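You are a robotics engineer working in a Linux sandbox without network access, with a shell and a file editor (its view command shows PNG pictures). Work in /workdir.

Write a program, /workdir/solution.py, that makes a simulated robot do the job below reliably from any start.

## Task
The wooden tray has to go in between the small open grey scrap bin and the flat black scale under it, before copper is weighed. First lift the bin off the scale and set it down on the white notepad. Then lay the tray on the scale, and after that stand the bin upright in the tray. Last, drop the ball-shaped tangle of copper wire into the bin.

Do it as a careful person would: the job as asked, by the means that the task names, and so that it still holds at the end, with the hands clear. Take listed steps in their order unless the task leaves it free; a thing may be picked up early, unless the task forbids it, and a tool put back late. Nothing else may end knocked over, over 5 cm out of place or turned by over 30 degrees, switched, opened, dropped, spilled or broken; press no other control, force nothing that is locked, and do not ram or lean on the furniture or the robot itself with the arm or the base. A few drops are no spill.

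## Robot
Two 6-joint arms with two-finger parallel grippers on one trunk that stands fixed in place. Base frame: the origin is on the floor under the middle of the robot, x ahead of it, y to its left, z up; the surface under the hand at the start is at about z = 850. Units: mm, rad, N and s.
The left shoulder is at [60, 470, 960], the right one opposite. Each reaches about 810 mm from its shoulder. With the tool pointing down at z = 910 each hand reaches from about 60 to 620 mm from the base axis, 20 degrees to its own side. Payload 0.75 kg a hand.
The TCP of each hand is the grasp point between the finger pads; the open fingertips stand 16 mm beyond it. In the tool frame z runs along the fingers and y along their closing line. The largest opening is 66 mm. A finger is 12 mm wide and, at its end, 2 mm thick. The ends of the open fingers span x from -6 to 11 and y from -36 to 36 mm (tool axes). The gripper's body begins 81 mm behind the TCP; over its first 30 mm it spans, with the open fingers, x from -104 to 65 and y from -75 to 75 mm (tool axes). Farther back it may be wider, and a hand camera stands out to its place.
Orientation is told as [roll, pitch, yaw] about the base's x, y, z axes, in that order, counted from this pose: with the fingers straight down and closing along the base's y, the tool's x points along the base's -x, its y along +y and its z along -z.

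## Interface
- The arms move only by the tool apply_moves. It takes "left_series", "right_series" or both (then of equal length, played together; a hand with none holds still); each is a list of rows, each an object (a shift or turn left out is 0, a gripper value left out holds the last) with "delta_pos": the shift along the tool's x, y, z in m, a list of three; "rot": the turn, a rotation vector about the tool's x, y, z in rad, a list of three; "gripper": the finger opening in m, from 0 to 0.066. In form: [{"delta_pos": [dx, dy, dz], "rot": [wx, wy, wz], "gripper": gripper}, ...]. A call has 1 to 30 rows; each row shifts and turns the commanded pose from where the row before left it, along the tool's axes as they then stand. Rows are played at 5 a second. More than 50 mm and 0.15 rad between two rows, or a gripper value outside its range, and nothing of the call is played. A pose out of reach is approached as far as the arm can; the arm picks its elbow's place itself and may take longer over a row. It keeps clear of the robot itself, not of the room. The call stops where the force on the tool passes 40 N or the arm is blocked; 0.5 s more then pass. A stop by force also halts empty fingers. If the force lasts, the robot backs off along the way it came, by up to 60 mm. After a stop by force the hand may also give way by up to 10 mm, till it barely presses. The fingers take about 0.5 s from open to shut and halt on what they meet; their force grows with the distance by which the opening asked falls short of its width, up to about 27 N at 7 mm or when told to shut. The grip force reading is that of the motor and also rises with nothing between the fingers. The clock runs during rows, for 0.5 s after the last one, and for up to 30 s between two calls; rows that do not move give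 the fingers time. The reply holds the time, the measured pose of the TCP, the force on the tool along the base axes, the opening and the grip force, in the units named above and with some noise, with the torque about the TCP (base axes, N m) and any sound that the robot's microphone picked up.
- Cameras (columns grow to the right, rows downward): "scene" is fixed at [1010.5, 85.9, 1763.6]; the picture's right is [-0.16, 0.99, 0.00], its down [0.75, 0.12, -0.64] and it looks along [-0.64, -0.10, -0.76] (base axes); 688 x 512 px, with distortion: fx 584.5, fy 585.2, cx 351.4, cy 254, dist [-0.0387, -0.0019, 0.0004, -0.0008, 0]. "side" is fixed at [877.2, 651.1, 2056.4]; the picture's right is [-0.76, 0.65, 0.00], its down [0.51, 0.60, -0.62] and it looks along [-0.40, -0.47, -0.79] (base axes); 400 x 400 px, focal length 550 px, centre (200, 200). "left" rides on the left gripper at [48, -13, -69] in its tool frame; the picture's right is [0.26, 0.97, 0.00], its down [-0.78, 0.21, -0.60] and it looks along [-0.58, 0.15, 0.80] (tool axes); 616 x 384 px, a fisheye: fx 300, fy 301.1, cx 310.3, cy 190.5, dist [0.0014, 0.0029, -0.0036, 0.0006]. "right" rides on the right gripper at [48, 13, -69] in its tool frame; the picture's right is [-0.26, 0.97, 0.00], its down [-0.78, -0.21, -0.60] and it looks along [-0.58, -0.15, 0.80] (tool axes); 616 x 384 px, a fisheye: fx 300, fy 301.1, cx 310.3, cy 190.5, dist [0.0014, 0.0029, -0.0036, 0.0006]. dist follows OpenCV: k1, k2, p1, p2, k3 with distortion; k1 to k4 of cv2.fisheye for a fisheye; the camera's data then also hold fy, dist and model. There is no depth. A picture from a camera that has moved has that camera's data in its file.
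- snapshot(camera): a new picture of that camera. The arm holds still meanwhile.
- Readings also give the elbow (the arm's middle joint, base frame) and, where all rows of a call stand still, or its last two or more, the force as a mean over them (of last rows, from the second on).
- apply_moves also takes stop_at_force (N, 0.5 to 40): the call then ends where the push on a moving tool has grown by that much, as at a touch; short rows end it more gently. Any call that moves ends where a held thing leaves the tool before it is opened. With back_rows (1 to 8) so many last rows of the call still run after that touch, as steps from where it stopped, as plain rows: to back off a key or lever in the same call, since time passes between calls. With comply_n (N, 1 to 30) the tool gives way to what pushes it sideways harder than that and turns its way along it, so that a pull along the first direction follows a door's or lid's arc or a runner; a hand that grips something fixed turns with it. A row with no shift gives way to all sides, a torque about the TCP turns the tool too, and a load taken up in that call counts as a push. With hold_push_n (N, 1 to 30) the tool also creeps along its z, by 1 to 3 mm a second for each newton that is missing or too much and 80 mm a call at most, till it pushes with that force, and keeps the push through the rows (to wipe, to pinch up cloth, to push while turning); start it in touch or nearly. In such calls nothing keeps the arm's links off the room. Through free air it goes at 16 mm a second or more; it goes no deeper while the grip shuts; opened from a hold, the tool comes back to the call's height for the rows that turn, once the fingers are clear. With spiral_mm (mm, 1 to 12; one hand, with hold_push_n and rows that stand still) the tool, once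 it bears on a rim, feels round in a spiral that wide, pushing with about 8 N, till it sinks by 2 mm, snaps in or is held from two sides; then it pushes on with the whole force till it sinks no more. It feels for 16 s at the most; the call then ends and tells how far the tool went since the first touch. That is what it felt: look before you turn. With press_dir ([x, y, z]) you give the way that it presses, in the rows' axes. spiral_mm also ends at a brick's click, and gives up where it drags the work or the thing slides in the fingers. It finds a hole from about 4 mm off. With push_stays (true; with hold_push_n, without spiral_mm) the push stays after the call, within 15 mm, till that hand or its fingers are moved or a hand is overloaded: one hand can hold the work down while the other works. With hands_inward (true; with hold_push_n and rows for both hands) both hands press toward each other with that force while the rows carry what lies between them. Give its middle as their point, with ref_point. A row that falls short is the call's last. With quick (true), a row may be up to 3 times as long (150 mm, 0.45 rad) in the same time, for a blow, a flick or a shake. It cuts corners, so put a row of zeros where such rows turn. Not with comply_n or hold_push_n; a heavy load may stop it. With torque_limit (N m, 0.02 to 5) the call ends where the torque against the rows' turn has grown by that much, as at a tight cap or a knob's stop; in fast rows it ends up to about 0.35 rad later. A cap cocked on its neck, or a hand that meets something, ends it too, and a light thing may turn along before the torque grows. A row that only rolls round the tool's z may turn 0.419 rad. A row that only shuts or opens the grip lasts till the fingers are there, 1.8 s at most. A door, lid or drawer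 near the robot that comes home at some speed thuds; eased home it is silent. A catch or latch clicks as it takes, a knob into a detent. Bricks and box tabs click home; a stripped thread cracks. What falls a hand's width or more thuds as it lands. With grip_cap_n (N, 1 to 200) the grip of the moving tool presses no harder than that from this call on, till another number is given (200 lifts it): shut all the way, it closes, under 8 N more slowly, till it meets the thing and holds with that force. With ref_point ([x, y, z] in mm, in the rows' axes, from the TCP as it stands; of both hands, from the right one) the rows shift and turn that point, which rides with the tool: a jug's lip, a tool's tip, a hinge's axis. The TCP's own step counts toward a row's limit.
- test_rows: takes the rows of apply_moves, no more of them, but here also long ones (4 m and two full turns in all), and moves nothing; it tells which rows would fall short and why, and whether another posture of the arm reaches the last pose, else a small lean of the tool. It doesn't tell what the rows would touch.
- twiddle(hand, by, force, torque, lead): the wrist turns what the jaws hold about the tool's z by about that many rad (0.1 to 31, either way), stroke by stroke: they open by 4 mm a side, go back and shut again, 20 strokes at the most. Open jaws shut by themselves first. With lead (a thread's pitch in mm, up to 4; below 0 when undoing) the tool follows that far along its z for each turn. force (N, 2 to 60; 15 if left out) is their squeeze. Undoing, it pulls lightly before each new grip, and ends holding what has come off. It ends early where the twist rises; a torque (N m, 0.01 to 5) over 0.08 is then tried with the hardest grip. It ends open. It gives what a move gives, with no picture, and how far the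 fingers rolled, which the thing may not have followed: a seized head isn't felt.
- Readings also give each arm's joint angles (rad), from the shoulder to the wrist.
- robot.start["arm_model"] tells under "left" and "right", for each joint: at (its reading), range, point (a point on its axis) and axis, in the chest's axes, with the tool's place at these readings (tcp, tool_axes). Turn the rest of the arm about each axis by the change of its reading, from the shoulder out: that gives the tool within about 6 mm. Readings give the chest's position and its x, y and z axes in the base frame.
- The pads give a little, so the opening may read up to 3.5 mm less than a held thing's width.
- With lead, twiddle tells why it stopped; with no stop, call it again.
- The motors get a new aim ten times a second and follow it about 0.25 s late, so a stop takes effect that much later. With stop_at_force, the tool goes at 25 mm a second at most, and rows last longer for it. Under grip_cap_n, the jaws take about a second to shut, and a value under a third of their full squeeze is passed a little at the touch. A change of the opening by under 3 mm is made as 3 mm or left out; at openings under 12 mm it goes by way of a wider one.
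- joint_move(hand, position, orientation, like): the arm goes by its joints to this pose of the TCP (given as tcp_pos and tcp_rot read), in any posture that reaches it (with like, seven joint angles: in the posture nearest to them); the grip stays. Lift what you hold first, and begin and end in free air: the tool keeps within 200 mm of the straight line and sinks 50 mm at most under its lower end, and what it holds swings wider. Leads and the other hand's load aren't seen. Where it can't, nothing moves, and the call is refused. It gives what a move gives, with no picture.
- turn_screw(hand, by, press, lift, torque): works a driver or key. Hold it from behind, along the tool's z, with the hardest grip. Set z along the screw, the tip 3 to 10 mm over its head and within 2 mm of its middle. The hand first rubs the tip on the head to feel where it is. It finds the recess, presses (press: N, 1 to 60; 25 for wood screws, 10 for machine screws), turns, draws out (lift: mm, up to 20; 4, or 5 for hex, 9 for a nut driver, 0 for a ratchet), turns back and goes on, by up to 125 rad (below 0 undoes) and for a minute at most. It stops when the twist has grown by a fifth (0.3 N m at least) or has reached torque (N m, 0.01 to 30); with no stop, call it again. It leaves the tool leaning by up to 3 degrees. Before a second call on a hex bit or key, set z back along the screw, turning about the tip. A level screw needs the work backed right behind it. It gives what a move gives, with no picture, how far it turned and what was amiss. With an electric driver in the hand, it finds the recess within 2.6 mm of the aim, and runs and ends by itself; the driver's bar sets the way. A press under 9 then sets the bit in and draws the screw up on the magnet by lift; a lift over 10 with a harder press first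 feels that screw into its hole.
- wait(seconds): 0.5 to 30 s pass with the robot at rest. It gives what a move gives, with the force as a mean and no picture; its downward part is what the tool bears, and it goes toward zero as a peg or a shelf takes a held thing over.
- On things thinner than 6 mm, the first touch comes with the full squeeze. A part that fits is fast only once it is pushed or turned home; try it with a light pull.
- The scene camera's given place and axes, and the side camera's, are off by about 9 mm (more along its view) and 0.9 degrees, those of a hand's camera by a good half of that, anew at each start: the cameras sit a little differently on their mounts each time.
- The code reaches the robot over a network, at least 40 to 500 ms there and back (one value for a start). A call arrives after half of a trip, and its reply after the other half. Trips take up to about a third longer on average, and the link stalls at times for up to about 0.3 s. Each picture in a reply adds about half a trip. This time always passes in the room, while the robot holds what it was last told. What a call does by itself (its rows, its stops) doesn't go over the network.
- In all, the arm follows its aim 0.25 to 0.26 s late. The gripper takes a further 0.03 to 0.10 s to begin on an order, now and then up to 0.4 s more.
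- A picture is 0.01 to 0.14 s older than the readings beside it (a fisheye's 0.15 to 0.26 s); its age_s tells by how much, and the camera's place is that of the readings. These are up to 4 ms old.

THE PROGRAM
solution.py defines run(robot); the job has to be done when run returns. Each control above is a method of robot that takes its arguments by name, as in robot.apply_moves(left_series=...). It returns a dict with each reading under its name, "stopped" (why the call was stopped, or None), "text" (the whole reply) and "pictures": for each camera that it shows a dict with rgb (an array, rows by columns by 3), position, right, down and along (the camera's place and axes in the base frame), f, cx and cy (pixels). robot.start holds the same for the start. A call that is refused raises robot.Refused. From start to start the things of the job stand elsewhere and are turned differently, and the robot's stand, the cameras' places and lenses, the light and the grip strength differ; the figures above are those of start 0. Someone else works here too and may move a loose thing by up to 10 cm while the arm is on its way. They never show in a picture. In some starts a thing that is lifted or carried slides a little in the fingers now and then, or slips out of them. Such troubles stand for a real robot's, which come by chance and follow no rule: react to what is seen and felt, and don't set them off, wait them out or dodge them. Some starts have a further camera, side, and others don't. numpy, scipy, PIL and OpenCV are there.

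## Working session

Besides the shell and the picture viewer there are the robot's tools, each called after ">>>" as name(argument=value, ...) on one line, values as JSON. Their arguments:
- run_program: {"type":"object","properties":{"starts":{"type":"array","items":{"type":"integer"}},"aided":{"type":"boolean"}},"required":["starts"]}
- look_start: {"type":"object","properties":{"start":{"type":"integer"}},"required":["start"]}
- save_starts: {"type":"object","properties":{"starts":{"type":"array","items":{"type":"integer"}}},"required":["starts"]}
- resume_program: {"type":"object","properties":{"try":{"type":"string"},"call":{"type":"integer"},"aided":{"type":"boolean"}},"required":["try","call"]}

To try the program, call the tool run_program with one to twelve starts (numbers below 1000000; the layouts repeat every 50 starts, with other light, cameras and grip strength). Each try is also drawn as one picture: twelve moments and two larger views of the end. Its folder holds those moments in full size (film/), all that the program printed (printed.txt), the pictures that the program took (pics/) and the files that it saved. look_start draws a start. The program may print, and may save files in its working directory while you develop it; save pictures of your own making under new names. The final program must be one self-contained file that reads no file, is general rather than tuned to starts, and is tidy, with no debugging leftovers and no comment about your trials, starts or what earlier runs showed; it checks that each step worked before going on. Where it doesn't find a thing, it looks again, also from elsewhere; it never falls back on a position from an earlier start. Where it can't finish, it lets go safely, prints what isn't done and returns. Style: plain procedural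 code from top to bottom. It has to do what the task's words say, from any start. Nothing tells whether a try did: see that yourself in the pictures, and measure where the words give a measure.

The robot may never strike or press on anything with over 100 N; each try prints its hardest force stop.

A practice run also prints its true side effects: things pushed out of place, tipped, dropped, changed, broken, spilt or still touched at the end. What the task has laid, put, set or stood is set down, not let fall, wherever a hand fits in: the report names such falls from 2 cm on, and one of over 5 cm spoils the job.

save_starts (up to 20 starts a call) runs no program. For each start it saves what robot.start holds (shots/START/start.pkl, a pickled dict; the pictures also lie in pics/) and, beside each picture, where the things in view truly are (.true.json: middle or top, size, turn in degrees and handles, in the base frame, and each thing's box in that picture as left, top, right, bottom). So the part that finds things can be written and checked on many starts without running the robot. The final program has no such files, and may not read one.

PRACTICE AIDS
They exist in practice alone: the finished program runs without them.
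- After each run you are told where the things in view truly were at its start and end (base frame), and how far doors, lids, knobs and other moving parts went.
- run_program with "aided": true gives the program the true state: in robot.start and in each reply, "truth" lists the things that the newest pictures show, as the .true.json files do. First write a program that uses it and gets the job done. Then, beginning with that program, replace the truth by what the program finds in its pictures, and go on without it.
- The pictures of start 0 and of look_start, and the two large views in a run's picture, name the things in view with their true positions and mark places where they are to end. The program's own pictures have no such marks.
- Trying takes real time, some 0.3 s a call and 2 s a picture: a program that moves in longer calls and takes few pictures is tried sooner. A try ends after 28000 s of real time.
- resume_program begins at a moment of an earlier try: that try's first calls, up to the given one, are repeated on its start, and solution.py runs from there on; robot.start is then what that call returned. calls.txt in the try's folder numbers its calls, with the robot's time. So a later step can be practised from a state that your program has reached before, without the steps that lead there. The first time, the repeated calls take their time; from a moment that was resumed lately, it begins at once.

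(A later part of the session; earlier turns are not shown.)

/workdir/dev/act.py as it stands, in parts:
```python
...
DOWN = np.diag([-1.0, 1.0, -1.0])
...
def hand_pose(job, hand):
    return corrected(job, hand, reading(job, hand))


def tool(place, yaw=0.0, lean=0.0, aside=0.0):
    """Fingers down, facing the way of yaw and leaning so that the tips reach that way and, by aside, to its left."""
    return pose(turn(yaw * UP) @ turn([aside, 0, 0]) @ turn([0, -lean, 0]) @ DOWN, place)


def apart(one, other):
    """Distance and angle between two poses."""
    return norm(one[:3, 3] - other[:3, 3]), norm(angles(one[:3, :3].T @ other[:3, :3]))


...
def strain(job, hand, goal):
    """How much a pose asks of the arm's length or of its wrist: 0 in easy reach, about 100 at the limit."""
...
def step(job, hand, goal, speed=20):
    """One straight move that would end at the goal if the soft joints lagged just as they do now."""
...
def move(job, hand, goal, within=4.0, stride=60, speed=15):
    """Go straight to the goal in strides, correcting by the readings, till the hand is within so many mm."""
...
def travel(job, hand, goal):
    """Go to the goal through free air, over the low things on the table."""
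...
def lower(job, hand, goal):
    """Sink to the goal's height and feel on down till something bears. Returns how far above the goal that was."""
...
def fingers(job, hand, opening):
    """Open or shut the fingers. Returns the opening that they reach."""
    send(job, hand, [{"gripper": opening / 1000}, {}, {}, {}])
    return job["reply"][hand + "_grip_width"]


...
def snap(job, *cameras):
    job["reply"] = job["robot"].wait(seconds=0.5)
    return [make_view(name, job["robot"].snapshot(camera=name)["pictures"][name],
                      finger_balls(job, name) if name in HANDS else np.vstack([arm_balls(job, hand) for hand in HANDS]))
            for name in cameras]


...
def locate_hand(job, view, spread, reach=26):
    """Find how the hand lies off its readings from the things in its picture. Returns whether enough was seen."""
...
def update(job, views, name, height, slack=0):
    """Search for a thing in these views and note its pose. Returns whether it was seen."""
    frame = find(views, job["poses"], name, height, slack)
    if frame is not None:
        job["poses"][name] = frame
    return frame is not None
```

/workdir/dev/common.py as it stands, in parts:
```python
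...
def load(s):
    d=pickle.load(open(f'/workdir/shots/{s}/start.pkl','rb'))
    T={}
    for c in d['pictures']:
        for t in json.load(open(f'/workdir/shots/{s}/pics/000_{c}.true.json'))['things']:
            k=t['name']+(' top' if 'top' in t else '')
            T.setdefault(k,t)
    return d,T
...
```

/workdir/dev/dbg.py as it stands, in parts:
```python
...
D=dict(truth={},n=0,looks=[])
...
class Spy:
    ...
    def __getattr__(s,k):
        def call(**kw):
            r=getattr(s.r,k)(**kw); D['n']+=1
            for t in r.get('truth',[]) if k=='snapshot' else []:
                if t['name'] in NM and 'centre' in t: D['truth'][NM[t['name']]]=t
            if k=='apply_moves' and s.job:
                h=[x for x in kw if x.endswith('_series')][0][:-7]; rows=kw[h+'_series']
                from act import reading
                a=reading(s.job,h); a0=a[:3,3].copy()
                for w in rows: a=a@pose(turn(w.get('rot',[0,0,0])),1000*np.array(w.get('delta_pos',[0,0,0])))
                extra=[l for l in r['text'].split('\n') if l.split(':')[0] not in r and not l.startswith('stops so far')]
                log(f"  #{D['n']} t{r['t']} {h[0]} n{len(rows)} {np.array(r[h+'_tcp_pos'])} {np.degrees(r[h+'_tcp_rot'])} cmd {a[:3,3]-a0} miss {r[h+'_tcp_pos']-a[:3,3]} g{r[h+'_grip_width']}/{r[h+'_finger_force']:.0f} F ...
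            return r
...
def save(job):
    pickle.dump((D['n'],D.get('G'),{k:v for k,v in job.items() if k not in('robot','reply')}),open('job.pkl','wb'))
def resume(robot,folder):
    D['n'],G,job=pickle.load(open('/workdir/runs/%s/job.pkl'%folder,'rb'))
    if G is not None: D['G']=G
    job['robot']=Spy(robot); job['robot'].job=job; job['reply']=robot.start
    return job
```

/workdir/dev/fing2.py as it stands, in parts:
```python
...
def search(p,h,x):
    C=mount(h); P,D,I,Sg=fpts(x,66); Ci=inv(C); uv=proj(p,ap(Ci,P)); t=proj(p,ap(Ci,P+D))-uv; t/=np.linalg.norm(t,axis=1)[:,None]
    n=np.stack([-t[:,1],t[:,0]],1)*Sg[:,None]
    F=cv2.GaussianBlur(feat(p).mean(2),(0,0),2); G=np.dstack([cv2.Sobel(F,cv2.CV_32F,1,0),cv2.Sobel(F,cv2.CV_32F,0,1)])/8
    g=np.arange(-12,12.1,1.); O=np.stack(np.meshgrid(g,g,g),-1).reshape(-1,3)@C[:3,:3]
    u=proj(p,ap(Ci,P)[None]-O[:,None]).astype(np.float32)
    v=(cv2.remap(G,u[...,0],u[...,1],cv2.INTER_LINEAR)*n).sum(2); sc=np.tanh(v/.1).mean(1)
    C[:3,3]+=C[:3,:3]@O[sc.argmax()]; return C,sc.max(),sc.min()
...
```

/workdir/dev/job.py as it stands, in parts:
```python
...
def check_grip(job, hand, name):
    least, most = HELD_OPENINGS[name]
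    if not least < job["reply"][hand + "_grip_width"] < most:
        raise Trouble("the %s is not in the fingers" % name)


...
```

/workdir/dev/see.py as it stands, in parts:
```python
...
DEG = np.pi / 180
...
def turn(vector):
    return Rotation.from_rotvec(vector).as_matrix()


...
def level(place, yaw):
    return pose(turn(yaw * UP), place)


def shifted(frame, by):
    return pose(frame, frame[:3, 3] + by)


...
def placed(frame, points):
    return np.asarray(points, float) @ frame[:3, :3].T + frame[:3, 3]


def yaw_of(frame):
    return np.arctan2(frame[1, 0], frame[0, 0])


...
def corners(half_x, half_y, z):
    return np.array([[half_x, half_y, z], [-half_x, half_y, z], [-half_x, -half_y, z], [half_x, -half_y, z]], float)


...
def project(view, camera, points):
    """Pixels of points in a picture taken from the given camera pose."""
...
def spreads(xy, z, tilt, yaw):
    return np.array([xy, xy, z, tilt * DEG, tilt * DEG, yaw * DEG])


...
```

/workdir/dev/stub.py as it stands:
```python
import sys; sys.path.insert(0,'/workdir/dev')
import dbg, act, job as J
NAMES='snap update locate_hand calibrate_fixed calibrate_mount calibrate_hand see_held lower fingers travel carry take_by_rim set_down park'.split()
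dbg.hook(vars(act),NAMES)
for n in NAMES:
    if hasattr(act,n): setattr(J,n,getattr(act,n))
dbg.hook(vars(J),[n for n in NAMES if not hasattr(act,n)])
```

>>> run_program(starts=[0,33,16,3], aided=true)

```text
start 0: the program ran to its end; ended at 135 s after 122 calls; force stops 0; side effects: none; picture: runs/010_start0/film.png
truly, at the start (base frame, mm): parts bin middle [460.0, -10.0, 931.0], turned 90.0 degrees; notepad middle [363.0, -294.0, 854.0], turned -146.0 degrees; wooden tray middle [391.0, 268.0, 865.0], turned -91.0 degrees; kitchen scale pan top [458.0, -10.0, 868.0], turned -90.0 degrees; wooden tray top [391.0, 268.0, 858.0], turned -91.0 degrees; tangled copper wad middle [648.0, 110.0, 886.0], turned -1.0 degrees; parts bin top [460.0, -10.0, 873.0], turned 90.0 degrees; kitchen scale middle [440.0, -10.0, 859.0], turned -90.0 degrees
truly, at the end (base frame, mm): parts bin middle [365.0, -292.0, 920.0], turned 61.0 degrees; notepad middle [363.0, -294.0, 854.0], turned -146.0 degrees; wooden tray middle [467.0, -11.0, 883.0], turned -90.0 degrees; kitchen scale pan top [458.0, -10.0, 868.0], turned -90.0 degrees; wooden tray top [467.0, -11.0, 876.0], turned -90.0 degrees; tangled copper wad middle [648.0, 110.0, 886.0], turned -1.0 degrees; parts bin top [365.0, -292.0, 862.0], turned 61.0 degrees; kitchen scale tare button middle [354.0, -65.0, 869.0], slid to -0.0 (shut 0.0, open 2.0); varnish tin lid middle [600.0, -260.0, 857.0], turned 90.0 degrees; kitchen scale middle [440.0, -10.0, 859.0], turned -90.0 degrees; copper wire hank middle [621.0, 290.0, 858.0], turned 42.0 degrees
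truly, parts that move: kitchen scale tare button slides from 0 (shut) to 2 (open) mm: -0 at the start, -0 to -0 on the way, -0 at the end
122

start 33: the program crashed; ended at 46 s after 41 calls; force stops 0; side effects: none; picture: runs/010_start33/film.png
truly, at the start (base frame, mm): parts bin middle [460.0, -10.0, 931.0], turned 90.0 degrees; notepad middle [412.0, -315.0, 854.0], turned 14.0 degrees; wooden tray middle [390.0, 256.0, 865.0], turned -89.0 degrees; kitchen scale pan top [458.0, -10.0, 868.0], turned -90.0 degrees; wooden tray top [390.0, 256.0, 858.0], turned -89.0 degrees; tangled copper wad middle [619.0, 131.0, 886.0], turned -111.0 degrees; parts bin top [460.0, -10.0, 873.0], turned 90.0 degrees; kitchen scale middle [440.0, -10.0, 859.0], turned -90.0 degrees; steel rule middle [624.0, -514.0, 851.0], turned 122.0 degrees
truly, at the end (base frame, mm): parts bin middle [457.0, -7.0, 931.0], turned 90.0 degrees; notepad middle [412.0, -315.0, 854.0], turned 14.0 degrees; wooden tray middle [390.0, 256.0, 865.0], turned -89.0 degrees; kitchen scale pan top [458.0, -10.0, 868.0], turned -90.0 degrees; wooden tray top [390.0, 256.0, 858.0], turned -89.0 degrees; tangled copper wad middle [619.0, 131.0, 886.0], turned -111.0 degrees; parts bin top [456.0, -7.0, 873.0], turned 90.0 degrees; kitchen scale middle [440.0, -10.0, 859.0], turned -90.0 degrees; spliced lead middle [600.0, -70.0, 853.0], turned 102.0 degrees; varnish tin lid middle [600.0, -260.0, 857.0], turned 90.0 degrees; copper wire hank middle [622.0, 290.0, 858.0], turned 42.0 degrees; green scrap carton middle [674.0, 354.0, 915.0], turned 51.0 degrees
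Traceback (most recent call last):
  File "solution.py", line 9, in run
    bin_to_pad(job)
    ~~~~~~~~~~^^^^^
  File "/workdir/dev/job.py", line 161, in bin_to_pad
    take_by_rim(job, "right", "bin", [goal], TABLE + 40)
    ~~~~~~~~~~~^^^^^^^^^^^^^^^^^^^^^^^^^^^^^^^^^^^^^^^^^
  File "/workdir/dev/dbg.py", line 48, in w
    try: r=f(job,*a,**k)
           ~^^^^^^^^^^^^
  File "/workdir/dev/job.py", line 79, in take_by_rim
    carry(job, hand, name, lifted, 3)
    ~~~~~^^^^^^^^^^^^^^^^^^^^^^^^^^^^
  File "/workdir/dev/dbg.py", line 48, in w
    try: r=f(job,*a,**k)
           ~^^^^^^^^^^^^
  File "/workdir/dev/job.py", line 49, in carry
    move(job, hand, goal @ job["grips"][name], within, 40, 10)
    ~~~~^^^^^^^^^^^^^^^^^^^^^^^^^^^^^^^^^^^^^^^^^^^^^^^^^^^^^^
  File "/workdir/dev/act.py", line 86, in move
    step(job, hand, between(start, goal, min(1, i / count)), speed)
    ~~~~^^^^^^^^^^^^^^^^^^^^^^^^^^^^^^^^^^^^^^^^^^^^^^^^^^^^^^^^^^^
  File "/workdir/dev/act.py", line 74, in step
    send(job, hand, [{"delta_pos": (row[:3, 3] / 1000).tolist(), "rot": angles(row).tolist()} for row in rows])
    ~~~~^^^^^^^^^^^^^^^^^^^^^^^^^^^^^^^^^^^^^^^^^^^^^^^^^^^^^^^^^^^^^^^^^^^^^^^^^^^^^^^^^^^^^^^^^^^^^^^^^^^^^^^
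  File "/workdir/dev/act.py", line 64, in send
    raise Trouble("the %s arm %s" % (hand, job["reply"]["stopped"]))
act.Trouble: the right arm stopped in row 1 (right hand): the held thing left the tool; the commanded pose is now the measured one

start 16: the program ran to its end; ended at 152 s after 131 calls; force stops 0; side effects: none; picture: runs/010_start16/film.png
truly, at the start (base frame, mm): parts bin middle [510.0, 40.0, 931.0], turned 90.0 degrees; notepad middle [406.0, -212.0, 854.0], turned 85.0 degrees; wooden tray middle [430.0, 331.0, 865.0], turned 109.0 degrees; kitchen scale pan top [508.0, 40.0, 868.0], turned -90.0 degrees; wooden tray top [430.0, 331.0, 858.0], turned 109.0 degrees; tangled copper wad middle [697.0, 158.0, 886.0], turned 174.0 degrees; parts bin top [510.0, 40.0, 873.0], turned 90.0 degrees; kitchen scale middle [490.0, 40.0, 859.0], turned -90.0 degrees
truly, at the end (base frame, mm): parts bin middle [407.0, -211.0, 920.0], turned 85.0 degrees; notepad middle [406.0, -212.0, 854.0], turned 85.0 degrees; wooden tray middle [516.0, 41.0, 883.0], turned 91.0 degrees; kitchen scale pan top [508.0, 40.0, 868.0], turned -90.0 degrees; wooden tray top [516.0, 41.0, 876.0], turned 91.0 degrees; tangled copper wad middle [697.0, 158.0, 886.0], turned 174.0 degrees; parts bin top [407.0, -211.0, 862.0], turned 85.0 degrees; kitchen scale tare button middle [404.0, -15.0, 869.0], slid to -0.0 (shut 0.0, open 2.0); kitchen scale middle [490.0, 40.0, 859.0], turned -90.0 degrees
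truly, parts that move: kitchen scale tare button slides from 0 (shut) to 2 (open) mm: -0 at the start, -0 to -0 on the way, -0 at the end
131

start 3: the program ran to its end; ended at 163 s after 148 calls; force stops 0; side effects: none; picture: runs/010_start3/film.png
truly, at the start (base frame, mm): parts bin middle [460.0, -10.0, 931.0], turned 90.0 degrees; notepad middle [338.0, -266.0, 854.0], turned -177.0 degrees; wooden tray middle [370.0, 255.0, 865.0], turned 176.0 degrees; kitchen scale pan top [458.0, -10.0, 868.0], turned -90.0 degrees; wooden tray top [370.0, 255.0, 858.0], turned 176.0 degrees; tangled copper wad middle [591.0, 129.0, 886.0], turned -93.0 degrees; parts bin top [460.0, -10.0, 873.0], turned 90.0 degrees; kitchen scale middle [440.0, -10.0, 859.0], turned -90.0 degrees; steel rule middle [624.0, -514.0, 851.0], turned 122.0 degrees
truly, at the end (base frame, mm): parts bin middle [339.0, -266.0, 920.0], turned 65.0 degrees; notepad middle [338.0, -266.0, 854.0], turned -177.0 degrees; wooden tray middle [469.0, -43.0, 883.0], turned 90.0 degrees; kitchen scale pan top [458.0, -10.0, 868.0], turned -90.0 degrees; wooden tray top [469.0, -43.0, 876.0], turned 90.0 degrees; tangled copper wad middle [591.0, 129.0, 886.0], turned -93.0 degrees; parts bin top [339.0, -266.0, 862.0], turned 65.0 degrees; kitchen scale tare button middle [354.0, -65.0, 869.0], slid to -0.0 (shut 0.0, open 2.0); varnish tin lid middle [600.0, -260.0, 857.0], turned 90.0 degrees; kitchen scale middle [440.0, -10.0, 859.0], turned -90.0 degrees; copper wire hank middle [622.0, 290.0, 858.0], turned 42.0 degrees
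truly, parts that move: kitchen scale tare button slides from 0 (shut) to 2 (open) mm: -0 at the start, -0 to -0 on the way, -0 at the end; small red pliers handle turns from 0 (shut) to 32 (open) degrees: 0 at the start, 0 to 0 on the way, 0 at the end
148
```

```bash
cd /workdir; tail -12 runs/010_start33/dbg.txt | cut -c1-220; cat > dev/sumlog.py <<'E'
import re,sys,numpy as np
for d in sys.argv[1:]:
    mx=[];ctx=''
    for l in open(d+'/dbg.txt'):
        if l.startswith('>'): ctx=l[2:40].strip()
        m=re.search(r'#(\d+).*F\[([-\d\s]+)\]',l)
        if m: mx.append((round(float(np.linalg.norm([int(x) for x in m[2].split()]))),m[1],ctx))
        if l.startswith('!'): print(d,l[:200].strip())
    print(d,len(mx),sorted(mx)[::-1][:3])
E
python3 dev/sumlog.py runs/010_*; grep -h "see_held None\|< lower\|< fingers" runs/010_start16/dbg.txt runs/010_start3/dbg.txt | cut -c1-120
```

```text
  #33 t39.3 r n3 [460.1 -78.  992.1] [ -0.1 -33.2  -1.6] cmd [-0.6 -0.3 21.4] miss [ 1.1  0.1 -8.9] g4.0/0 F[-4 -7 -8]
  #34 t40.1 r n1 [459.4 -77.1 993.9] [  0.1 -33.3  -1.7] cmd [-1.1 -0.1  8.9] miss [ 0.4  1.  -7.1] g2.7/31 F[ 0 -1 -9]
  #35 t41.0 r n1 [459.1 -77.3 997. ] [  0.2 -33.4  -1.5] cmd [-0.4 -1.   7.1] miss [ 0.1  0.8 -4. ] g2.7/31 F[15 21 -1]
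  #36 t41.9 r n1 [458.6 -77.3 998.9] [  0.4 -33.6  -1.6] cmd [-0.1 -0.8  4. ] miss [-0.4  0.8 -2.1] g2.7/30 F[14 21 -2]
  snap 39 scene side
> see_held right bin .
< see_held None  | bin [469.2 -10.3 942.1] y-0.2 t3.1 (e [ 4.2 -1.6  8.1] -0 T3)
> carry right bin [464.8  -8.4 890. ] 3
  #40 t44.6 r n2 [ 454.9  -79.1 1011.6] [  4.2 -34.1  -3.3] cmd [-3.9 -1.   6.9] miss [ 0.3 -0.6  5.4] g5.7/0 F[14 18  4]
  #41 t46.0 r n1 [ 455.1  -79.6 1015.2] [  5.1 -34.5  -4. ] cmd [-0.3  0.6 -5.4] miss [ 0.5 -1.1  9. ] g0.0/22 F[-2 -3 -1]
! carry Trouble('the right arm stopped in row 1 (right hand): the held thing left the tool; the commanded pose is now the measured one')
! take_by_rim Trouble('the right arm stopped in row 1 (right hand): the held thing left the tool; the commanded pose is now the measured one')
runs/010_start0 89 [(27, '32', 'carry right bin [465.9  -3.3 890. ] 3'), (26, '82', 'lower left [301.6 276.4 874.7]'), (25, '31', 'carry right bin [465.9  -3.3 890. ] 3')]
runs/010_start16 91 [(38, '27', 'travel right [ 513.1  -31.2 1033. ]'), (35, '28', 'travel right [ 513.1  -31.2 1033. ]'), (35, '26', 'travel right [ 513.1  -31.2 1033. ]')]
runs/010_start3 105 [(33, '123', 'carry left tray [470.3 -56.  888. ] 3.'), (33, '118', 'carry left tray [470.3 -56.  888. ] 3.'), (30, '132', 'lower left [372.  -55.8 891.4]')]
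runs/010_start33 ! carry Trouble('the right arm stopped in row 1 (right hand): the held thing left the tool; the commanded pose is now the measured one')
runs/010_start33 ! take_by_rim Trouble('the right arm stopped in row 1 (right hand): the held thing left the tool; the commanded pose is now the measured one')
runs/010_start33 27 [(26, '35', 'carry right bin [464.8  -8.4 890. ] 3'), (26, '24', 'travel right [ 465.4  -80.  1033. ]'), (25, '36', 'carry right bin [464.8  -8.4 890. ] 3')]
< fingers 66.0
< fingers 66.0
< fingers 44.0
< fingers 2.6
< see_held None  | bin [512.3  41.9 950. ] y0.1 t2.1 (e [-1.1  0.3 -0.9] 0 T2)
< see_held None  | bin [ 411.4 -214.2  946.5] y-3.6 t1.2 (e [-0.6  0.1  0.5] 0 T1)
< see_held None  | bin [ 408.7 -209.3  946.3] y-5.0 t0.6 (e [-0.4 -0.   0.4] 0 T1)
< lower -0.39947986389347534
< fingers 33.7
< fingers 44.0
< lower 2.2839453894509916
< fingers 9.7
< see_held None  | tray [460.6 384.3 904.4] y113.6 t2.1 (e [-0.2 -0.3 -0.5] 1 T2)
< see_held None  | tray [517.3  39.4 899.7] y89.7 t1.1 (e [-0.1  0.9 -0.2] -0 T1)
< lower -0.14491474482633748
< fingers 33.7
< fingers 66.0
< fingers 66.0
< fingers 44.0
< fingers 2.6
< see_held None  | bin [460.1 -20.9 951.3] y-0.2 t1.3 (e [-0.7  1.1 -0.7] -0 T2)
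< see_held None  | bin [ 337.4 -282.8  942.2] y-24.9 t0.7 (e [-1.2 -0.9 -0.7] 0 T0)
< lower -0.277398551875649
< fingers 33.5
< fingers 44.0
< lower 3.997655174434044
< fingers 9.6
< see_held None  | tray [385.8 296.7 903.1] y175.0 t2.8 (e [-0.3  0.7  0.2] 0 T3)
< see_held None  | tray [383.6 294.5 907. ] y175.3 t0.2 (e [0.5 0.5 0. ] 0 T0)
< see_held None  | tray [473.3 -60.3 909.6] y88.3 t1.3 (e [0.6 0.8 0.7] 0 T1)
< see_held None  | tray [469.8 -55.3 901.8] y90.0 t0.5 (e [ 0.   0.8 -0.1] 0 T0)
< lower 0.17990738035337017
< fingers 33.8
```

View /workdir/runs/010_start3/film.png

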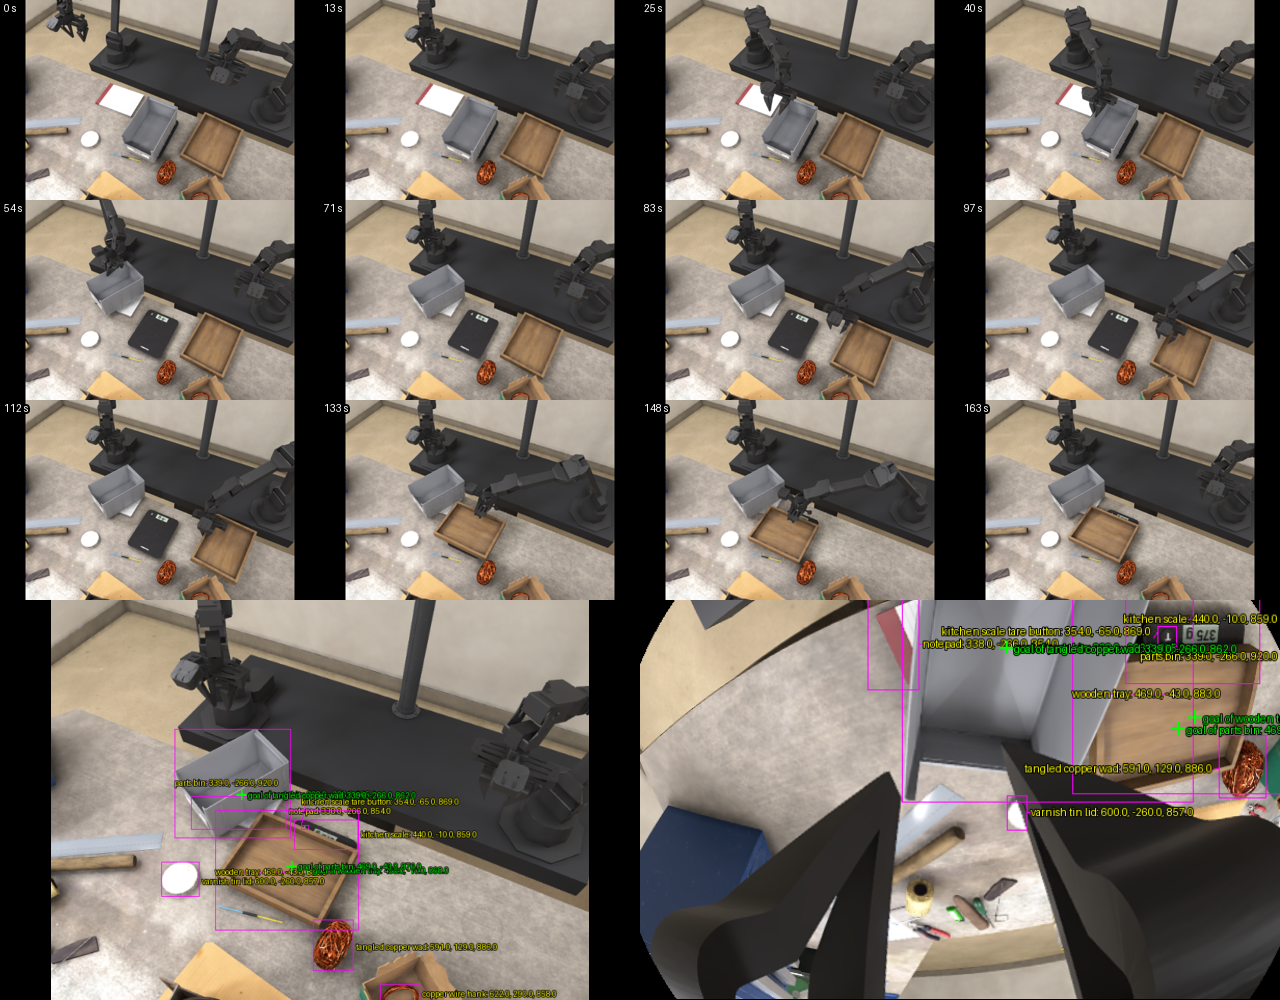

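```bash
cd /workdir; cat > dev/wadx.py <<'E'
import sys; sys.path.insert(0,'/workdir/dev')
from stub import *
from job import *
import job as J
def T(): 
    t=dbg.D['truth']['wad']; return f"{t['centre']} y{t['yaw']} t{t['tilt']} size{t['size']}"
def wad_true(job):
    t=dbg.D['truth']['wad']; return inv(dbg.D['G'])@level([*t['centre'][:2],850],(t['yaw']+90)*DEG)
def attempt(job,head,delta=0,lean=0,aside=0,along=0,z=38,side=0,hand='left',lift=25):
    P=job['poses']
    def goal():
        w=max((P['wad'],P['wad']@level([0,0,0],np.pi)),key=lambda f:f[:2,0]@[np.cos(head*DEG),np.sin(head*DEG)])
        return w@tool([along,side,z],delta*DEG,lean*DEG,aside*DEG)
    fingers(job,hand,66)
    g=goal(); back=lambda g,d: shifted(g,d*(g[:3,:3]@turn([0,lean*DEG*0,0])@[0,0,-1]*0+turn(yaw_of(g@DOWN)*UP)@[0,-np.sin(aside*DEG),np.cos(aside*DEG)]))
    travel(job,hand,back(g,65))
    *views,close=snap(job,*job['fixed'],hand)
    update(job,views,'wad',TABLE)
    locate_hand(job,close,spreads(4,3,1.2,1.2))
    g=goal(); before=T()
    print('try',head,delta,lean,aside,along,z,side,'strain %.0f'%strain(job,hand,g),before)
    move(job,hand,back(g,55),1.5)
    for d in range(45,-1,-9):
        step(job,hand,back(g,d),6)
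    step(job,hand,g,6)
    r=job['reply']; miss=(inv(g)@hand_pose(job,hand))[:3,3]; F=r[hand+'_force']
    snap(job,'scene',hand); print('   down miss',miss,'F',F,'g',r[hand+'_grip_width'],T())
    w=fingers(job,hand,0); fo=job['reply'][hand+'_finger_force']
    job['grips']['wad']=inv(P['wad'])@hand_pose(job,hand)
    try:
        move(job,hand,shifted(hand_pose(job,hand),lift*UP),4,40,8)
    except Trouble as e: print('   ',e)
    snap(job,'scene',hand); print('   shut',w,fo,'lifted',job['reply'][hand+'_grip_width'],T())
def put(job,xy,yaw,hand='left'):
    g=level([*xy,TABLE],yaw*DEG); gr=job['grips']['wad']
    g=min((g,g@level([0,0,0],np.pi)),key=lambda f:apart(f@gr,hand_pose(job,hand))[1])
    move(job,hand,shifted(g,25*UP)@gr,4,50,15)
    lower(job,hand,g@gr); fingers(job,hand,66)
    move(job,hand,shifted(hand_pose(job,hand),70*UP),5,15,8)
    job['poses']['wad']=g; snap(job,'scene'); print('   put',T())
    job['poses']['wad']=wad_true(job)
E
cat > solution.py <<'E'
import sys; sys.path.insert(0,'/workdir/dev')
from wadx import *
def run(robot):
    job=dbg.resume(robot,'010_start3')
    attempt(job,0,-5,35)
    move(job,'left',shifted(hand_pose(job,'left'),[-120,120,10]),5,50)
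    put(job,[430,280],-30)
    for d in (15,25,35):
        attempt(job,-30,d,20)
        put(job,[430,280],-30)
    dbg.save(job); print(dbg.D['n'])
E
```

```text
(no output)
```

>>> resume_program(try="runs/010_start3", call=148, aided=true)

```text
start 3: the program crashed; ended at 165 s after 1 calls; force stops 0; side effects: none; picture: runs/011_start3/film.png
truly, at the start (base frame, mm): parts bin middle [460.0, -10.0, 931.0], turned 90.0 degrees; notepad middle [338.0, -266.0, 854.0], turned -177.0 degrees; wooden tray middle [370.0, 255.0, 865.0], turned 176.0 degrees; kitchen scale pan top [458.0, -10.0, 868.0], turned -90.0 degrees; wooden tray top [370.0, 255.0, 858.0], turned 176.0 degrees; tangled copper wad middle [591.0, 129.0, 886.0], turned -93.0 degrees; parts bin top [460.0, -10.0, 873.0], turned 90.0 degrees; kitchen scale middle [440.0, -10.0, 859.0], turned -90.0 degrees; steel rule middle [624.0, -514.0, 851.0], turned 122.0 degrees
truly, at the end (base frame, mm): parts bin middle [339.0, -266.0, 920.0], turned 65.0 degrees; notepad middle [338.0, -266.0, 854.0], turned -177.0 degrees; wooden tray middle [469.0, -43.0, 883.0], turned 90.0 degrees; kitchen scale pan top [458.0, -10.0, 868.0], turned -90.0 degrees; wooden tray top [469.0, -43.0, 876.0], turned 90.0 degrees; tangled copper wad middle [591.0, 129.0, 886.0], turned -93.0 degrees; parts bin top [339.0, -266.0, 862.0], turned 65.0 degrees; kitchen scale tare button middle [354.0, -65.0, 869.0], slid to -0.0 (shut 0.0, open 2.0); varnish tin lid middle [600.0, -260.0, 857.0], turned 90.0 degrees; kitchen scale middle [440.0, -10.0, 859.0], turned -90.0 degrees; copper wire hank middle [622.0, 290.0, 858.0], turned 42.0 degrees
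truly, parts that move: small red pliers handle turns from 0 (shut) to 32 (open) degrees: 0 at the start, 0 to 0 on the way, 0 at the end; kitchen scale tare button slides from 0 (shut) to 2 (open) mm: -0 at the start, -0 to -0 on the way, -0 at the end
Traceback (most recent call last):
  File "solution.py", line 5, in run
    attempt(job,0,-5,35)
    ~~~~~~~^^^^^^^^^^^^^
  File "/workdir/dev/wadx.py", line 16, in attempt
    travel(job,hand,back(g,65))
                    ~~~~^^^^^^
  File "/workdir/dev/wadx.py", line 15, in <lambda>
    g=goal(); back=lambda g,d: shifted(g,d*(g[:3,:3]@turn([0,lean*DEG*0,0])@[0,0,-1]*0+turn(yaw_of(g@DOWN)*UP)@[0,-np.sin(aside*DEG),np.cos(aside*DEG)]))
                                                                                                   ~^~~~~
ValueError: matmul: Input operand 1 has a mismatch in its core dimension 0, with gufunc signature (n?,k),(k,m?)->(n?,m?) (size 3 is different from 4)
```

```bash
cd /workdir; python3 - <<'E'
p='dev/wadx.py'; s=open(p).read()
a=s.index('    g=goal(); back='); b=s.index('    travel(job')
s=s[:a]+'''    g=goal()
    def back(g,d):
        c=g[:3,1]; u=UP-c*c[2]; return shifted(g,d*u/norm(u))
'''+s[b:]
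open(p,'w').write(s)
E
```

```text
(no output)
```

>>> resume_program(try="runs/010_start3", call=148, aided=true)

```text
start 3: the program ran to its end; ended at 346 s after 193 calls; force stops 0; side effects: none; picture: runs/012_start3/film.png
truly, at the start (base frame, mm): parts bin middle [460.0, -10.0, 931.0], turned 90.0 degrees; notepad middle [338.0, -266.0, 854.0], turned -177.0 degrees; wooden tray middle [370.0, 255.0, 865.0], turned 176.0 degrees; kitchen scale pan top [458.0, -10.0, 868.0], turned -90.0 degrees; wooden tray top [370.0, 255.0, 858.0], turned 176.0 degrees; tangled copper wad middle [591.0, 129.0, 886.0], turned -93.0 degrees; parts bin top [460.0, -10.0, 873.0], turned 90.0 degrees; kitchen scale middle [440.0, -10.0, 859.0], turned -90.0 degrees; steel rule middle [624.0, -514.0, 851.0], turned 122.0 degrees
truly, at the end (base frame, mm): parts bin middle [339.0, -266.0, 920.0], turned 65.0 degrees; notepad middle [338.0, -266.0, 854.0], turned -177.0 degrees; wooden tray middle [469.0, -44.0, 883.0], turned 90.0 degrees; kitchen scale pan top [458.0, -10.0, 868.0], turned -90.0 degrees; wooden tray top [469.0, -44.0, 876.0], turned 90.0 degrees; tangled copper wad middle [429.0, 296.0, 886.0], turned -102.0 degrees; parts bin top [339.0, -266.0, 862.0], turned 65.0 degrees; copper wire hank middle [622.0, 290.0, 858.0], turned 42.0 degrees; green scrap carton middle [674.0, 354.0, 915.0], turned 51.0 degrees; copper wire hank middle [673.0, 334.0, 858.0], turned 51.0 degrees; kitchen scale middle [440.0, -10.0, 859.0], turned -90.0 degrees; kitchen scale tare button middle [354.0, -65.0, 869.0], slid to -0.0 (shut 0.0, open 2.0); small red pliers middle [780.0, 297.0, 855.0], turned -124.0 degrees; small red pliers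 handle middle [797.0, 294.0, 855.0], turned to 0.0 degrees (shut 0.0, open 32.0); varnish tin lid middle [600.0, -260.0, 857.0], turned 90.0 degrees; spliced lead middle [600.0, -70.0, 853.0], turned 102.0 degrees
truly, parts that move: kitchen scale tare button slides from 0 (shut) to 2 (open) mm: -0 at the start, -0 to -0 on the way, -0 at the end; small red pliers handle turns from 0 (shut) to 32 (open) degrees: 0 at the start, 0 to 0 on the way, 0 at the end
try 0 -5 35 0 0 38 0 strain 2 [591.0, 129.0, 886.0] y-93.0 t0 size[61.0, 97.0, 72.0]
   down miss [-2.7  1.5 -1.5] F [2.7, -1.3, 10.3] g 65.3 [591.0, 131.0, 886.0] y-92.0 t0 size[61.0, 97.0, 72.0]
   shut 59.5 32.3 lifted 59.5 [592.0, 130.0, 914.0] y-92.0 t2 size[61.0, 97.0, 72.0]
   put [433.0, 294.0, 886.0] y-114.0 t0 size[61.0, 97.0, 72.0]
try -30 15 20 0 0 38 0 strain 0 [433.0, 294.0, 886.0] y-114.0 t0 size[61.0, 97.0, 72.0]
   down miss [ 1.4 -1.6  1. ] F [-0.4, -0.8, 5.1] g 66.0 [433.0, 294.0, 886.0] y-114.0 t0 size[61.0, 97.0, 72.0]
   shut 60.1 32.1 lifted 60.1 [433.0, 294.0, 913.0] y-114.0 t1 size[61.0, 97.0, 72.0]
   put [431.0, 293.0, 886.0] y-119.0 t0 size[61.0, 97.0, 72.0]
try -30 25 20 0 0 38 0 strain 0 [431.0, 293.0, 886.0] y-119.0 t0 size[61.0, 97.0, 72.0]
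   down miss [ 0.  -0.3  0.2] F [2.5, -2.0, 7.7] g 66.0 [432.0, 295.0, 886.0] y-117.0 t0 size[61.0, 97.0, 72.0]
   shut 62.3 31.3 lifted 61.9 [431.0, 294.0, 911.0] y-113.0 t2 size[61.0, 97.0, 72.0]
   put [430.0, 294.0, 886.0] y-114.0 t0 size[61.0, 97.0, 72.0]
try -30 35 20 0 0 38 0 strain 0 [430.0, 294.0, 886.0] y-114.0 t0 size[61.0, 97.0, 72.0]
   down miss [0.2 0.8 0.2] F [3.7, -1.8, 6.1] g 66.0 [431.0, 296.0, 886.0] y-102.0 t0 size[61.0, 97.0, 72.0]
   shut 62.6 32.7 lifted 62.1 [430.0, 296.0, 912.0] y-100.0 t1 size[61.0, 97.0, 72.0]
   put [429.0, 296.0, 886.0] y-102.0 t0 size[61.0, 97.0, 72.0]
341
```

```bash
cd /workdir; cat > solution.py <<'E'
import sys; sys.path.insert(0,'/workdir/dev')
from wadx import *
def run(robot):
    job=dbg.resume(robot,'012_start3')
    for k in (dict(delta=45,lean=35),dict(delta=-45,lean=35),dict(delta=35,lean=40,aside=12),dict(delta=0,lean=35,aside=22),dict(delta=0,lean=30,side=6),dict(delta=35,lean=40,side=-4),dict(delta=58,lean=35)):
        try:
            attempt(job,-30,**k)
            if job['reply']['left_grip_width']>30: put(job,[450,290],-30)
            else: fingers(job,'left',66); move(job,'left',shifted(hand_pose(job,'left'),50*UP)); job['poses']['wad']=wad_true(job)
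        except Trouble as e:
            print(e); move(job,'left',shifted(hand_pose(job,'left'),60*UP)); snap(job,'scene'); job['poses']['wad']=wad_true(job)
    dbg.save(job); print(dbg.D['n'])
E
```

```text
(no output)
```

>>> resume_program(try="runs/012_start3", call=341, aided=true)

```text
start 3: the program ran to its end; ended at 642 s after 302 calls; force stops 1, the hardest at 40 N; side effects: none; picture: runs/013_start3/film.png
truly, at the start (base frame, mm): parts bin middle [460.0, -10.0, 931.0], turned 90.0 degrees; notepad middle [338.0, -266.0, 854.0], turned -177.0 degrees; wooden tray middle [370.0, 255.0, 865.0], turned 176.0 degrees; kitchen scale pan top [458.0, -10.0, 868.0], turned -90.0 degrees; wooden tray top [370.0, 255.0, 858.0], turned 176.0 degrees; tangled copper wad middle [591.0, 129.0, 886.0], turned -93.0 degrees; parts bin top [460.0, -10.0, 873.0], turned 90.0 degrees; kitchen scale middle [440.0, -10.0, 859.0], turned -90.0 degrees; steel rule middle [624.0, -514.0, 851.0], turned 122.0 degrees
truly, at the end (base frame, mm): parts bin middle [339.0, -266.0, 920.0], turned 65.0 degrees; notepad middle [338.0, -266.0, 854.0], turned -177.0 degrees; wooden tray middle [469.0, -44.0, 883.0], turned 90.0 degrees; kitchen scale pan top [458.0, -10.0, 868.0], turned -90.0 degrees; wooden tray top [469.0, -44.0, 876.0], turned 90.0 degrees; tangled copper wad middle [447.0, 300.0, 886.0], turned -90.0 degrees; parts bin top [339.0, -266.0, 862.0], turned 65.0 degrees; copper wire hank middle [622.0, 290.0, 858.0], turned 42.0 degrees; green scrap carton middle [674.0, 354.0, 915.0], turned 51.0 degrees; copper wire hank middle [673.0, 334.0, 858.0], turned 51.0 degrees; kitchen scale middle [440.0, -10.0, 859.0],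 turned -90.0 degrees; small red pliers middle [780.0, 297.0, 855.0], turned -124.0 degrees; kitchen scale tare button middle [354.0, -65.0, 869.0], slid to -0.0 (shut 0.0, open 2.0); small red pliers handle middle [797.0, 294.0, 855.0], turned to 0.0 degrees (shut 0.0, open 32.0); varnish tin lid middle [600.0, -260.0, 857.0], turned 90.0 degrees; spliced lead middle [600.0, -70.0, 853.0], turned 102.0 degrees
truly, parts that move: kitchen scale tare button slides from 0 (shut) to 2 (open) mm: -0 at the start, -0 to -0 on the way, -0 at the end; small red pliers handle turns from 0 (shut) to 32 (open) degrees: 0 at the start, 0 to 0 on the way, 0 at the end
try -30 45 35 0 0 38 0 strain 0 [429.0, 296.0, 886.0] y-102.0 t0 size[61.0, 97.0, 72.0]
   down miss [3.6 1.5 5.1] F [8.6, -8.5, -4.1] g 66.0 [429.0, 299.0, 886.0] y-77.0 t0 size[61.0, 97.0, 72.0]
   shut 61.8 32.1 lifted 61.7 [428.0, 299.0, 912.0] y-76.0 t0 size[61.0, 97.0, 72.0]
   put [448.0, 310.0, 886.0] y-90.0 t0 size[61.0, 97.0, 72.0]
try -30 -45 35 0 0 38 0 strain 0 [448.0, 310.0, 886.0] y-90.0 t0 size[61.0, 97.0, 72.0]
   down miss [ 3.8 -0.2  4.5] F [9.6, -2.8, -4.6] g 66.0 [450.0, 309.0, 886.0] y-114.0 t0 size[61.0, 97.0, 72.0]
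   shut 61.9 32.3 lifted 61.9 [449.0, 310.0, 913.0] y-115.0 t0 size[61.0, 97.0, 72.0]
   put [449.0, 298.0, 886.0] y-147.0 t0 size[61.0, 97.0, 72.0]
try -30 35 40 12 0 38 0 strain 0 [449.0, 298.0, 886.0] y-147.0 t0 size[61.0, 97.0, 72.0]
   down miss [ 4.  -0.8  2.7] F [4.4, -5.5, 0.7] g 66.0 [452.0, 300.0, 886.0] y-128.0 t0 size[61.0, 97.0, 72.0]
   shut 60.0 31.9 lifted 59.8 [449.0, 301.0, 913.0] y-124.0 t6 size[61.0, 97.0, 72.0]
   put [446.0, 307.0, 886.0] y-96.0 t0 size[61.0, 97.0, 72.0]
try -30 0 35 22 0 38 0 strain 0 [446.0, 307.0, 886.0] y-96.0 t0 size[61.0, 97.0, 72.0]
   down miss [-11.1  -0.3  -8.3] F [1.8, -9.4, 33.2] g 66.1 [446.0, 309.0, 886.0] y-95.0 t0 size[61.0, 97.0, 72.0]
   shut 66.0 31.9 lifted 62.9 [446.0, 308.0, 908.0] y-98.0 t6 size[61.0, 97.0, 72.0]
   put [449.0, 307.0, 886.0] y-119.0 t0 size[61.0, 97.0, 72.0]
try -30 0 30 0 0 38 6 strain 0 [449.0, 307.0, 886.0] y-119.0 t0 size[61.0, 97.0, 72.0]
   down miss [1.3 0.  0.5] F [1.2, -0.3, 5.9] g 66.0 [452.0, 313.0, 886.0] y-119.0 t0 size[61.0, 97.0, 72.0]
   shut 60.2 32.0 lifted 60.2 [452.0, 313.0, 912.0] y-120.0 t2 size[61.0, 97.0, 72.0]
   put [455.0, 308.0, 886.0] y-120.0 t0 size[61.0, 97.0, 72.0]
try -30 35 40 0 0 38 -4 strain 0 [455.0, 308.0, 886.0] y-120.0 t0 size[61.0, 97.0, 72.0]
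   down miss [2.  0.8 0.9] F [-4.4, 1.8, 2.8] g 66.0 [455.0, 308.0, 886.0] y-103.0 t0 size[61.0, 97.0, 72.0]
   shut 60.9 32.0 lifted 60.8 [456.0, 306.0, 913.0] y-102.0 t1 size[61.0, 97.0, 72.0]
   put [447.0, 302.0, 886.0] y-100.0 t0 size[61.0, 97.0, 72.0]
try -30 58 35 0 0 38 0 strain 0 [447.0, 302.0, 886.0] y-100.0 t0 size[61.0, 97.0, 72.0]
the left arm stopped in row 3 (left hand): the force on the tool passed its limit at 40 N (the readings are from after the stop); the commanded pose is now the measured one
643
```

```bash
cd /workdir; python3 - <<'E'
import sys; sys.path.insert(0,'dev')
import json,glob,pickle,numpy as np,cv2
from see import *
for s in (0,3,16,32,4):
    for f in glob.glob(f'/workdir/shots/{s}/pics/*.true.json'):
        d=json.load(open(f))
        for t in (d if isinstance(d,list) else d.get('things',d)):
            if 'carton' in t['name'] or 'stator' in t['name']: print(s,f[-20:],{k:v for k,v in t.items()})
ims=[]
L=pickle.load(open(sorted(glob.glob('runs/012_start3/look*.pkl'))[1],'rb'))
v=L['views'][0]; ims.append(cv2.resize(v['rgb'][200:512,300:688],None,fx=2,fy=2,interpolation=cv2.INTER_CUBIC))
L=pickle.load(open('runs/010_start0/look007.pkl','rb'))
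v=L['views'][1]; ims.append(cv2.resize(v['rgb'][100:400,100:400],(624,624),interpolation=cv2.INTER_CUBIC))
cv2.imwrite('dev/a.jpg',np.hstack(ims)[...,::-1])
E
```

```text
(no output)
```

View /workdir/dev/a.jpg

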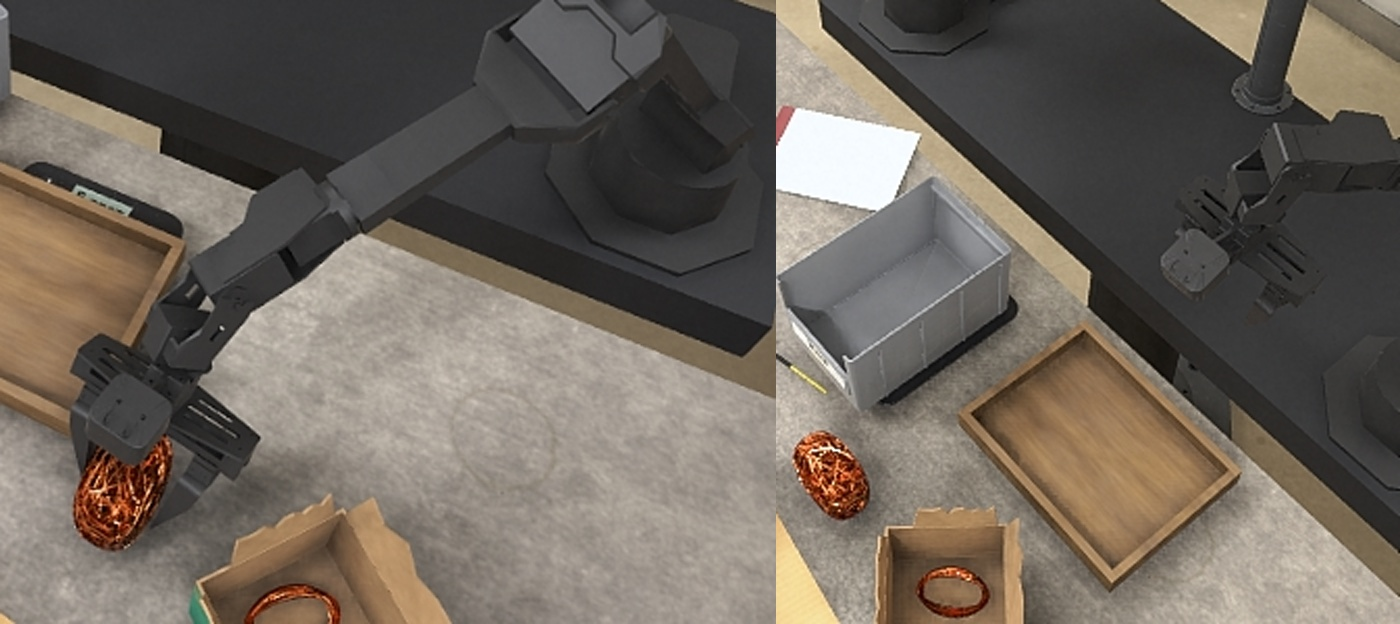

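```bash
cd /workdir; cat > dev/carton.py <<'E'
import sys; sys.path.insert(0,'/workdir/dev')
import pickle,numpy as np,cv2
from see import *
CF=level([234,364,0],51*DEG)  # relative to the scale's middle
A,B=122,76
def carton_edges():
    r=corners(A,B,90); f=corners(A,B,0)
    E=[(r[i],r[(i+1)%4]) for i in range(4)]+[(r[i],f[i]) for i in range(4)]
    E+=[([-A,-40,90],[-A,-35,115]),([-A,-35,115],[-A,50,115]),([-A,50,115],[-A,52,90]),([-A,B,90],[-A+10,B,130]),([-A+10,B,130],[A,B,130])]
    return np.array(E,float)
BODY=[((-25,25),(-75,75),(-111,-81)),((-22,25),(-62,62),(-81,-45)),((30,65),(-35,10),(-95,-56)),((-35,35),(-35,35),(-200,-111)),((-104,-25),(-30,30),(-125,-95))]
def box_edges(b):
    P=np.array([[x,y,z] for x in b[0] for y in b[1] for z in b[2]],float)
    return np.array([(P[i],P[j]) for i in range(8) for j in range(i) if bin(i^j).count('1')==1])
if __name__=='__main__':
    import glob,act
    ims=[]
    for f,k,crop in ((sorted(glob.glob('runs/012_start3/look*.pkl'))[1],0,(200,512,300,688)),('runs/010_start0/look010.pkl',None,None),('runs/010_start0/look007.pkl',1,(150,400,50,300))):
        if k is None: J0=pickle.load(open(f,'rb'))['job']; continue
        L=pickle.load(open(f,'rb')); J=L['job'] if k==0 else J0; v=L['views'][k]; s=624/(crop[1]-crop[0])
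        im=cv2.resize(v['rgb'][crop[0]:crop[1],crop[2]:crop[3]],None,fx=s,fy=s,interpolation=cv2.INTER_CUBIC)
        sc=J['poses']['scale'] if 'scale' in J['poses'] else J['poses']['bin']@level([-20,0,-18],0)
        def dr(E,c):
            for e in E:
                p=(project(v,J['poses'][v['name']],e)-[crop[2],crop[0]]+.5)*s-.5; cv2.line(im,tuple(map(int,p[0])),tuple(map(int,p[1])),c,1,cv2.LINE_AA)
        dr(placed(sc@CF,carton_edges()),(0,255,255))
        if k==0:
            for b in BODY: dr(placed(act.hand_pose(J,'left'),box_edges(b)),(255,255,0))
        ims.append(im)
    cv2.imwrite('dev/a.jpg',np.hstack(ims)[...,::-1])
E
python3 dev/carton.py
```

```text
(no output)
```

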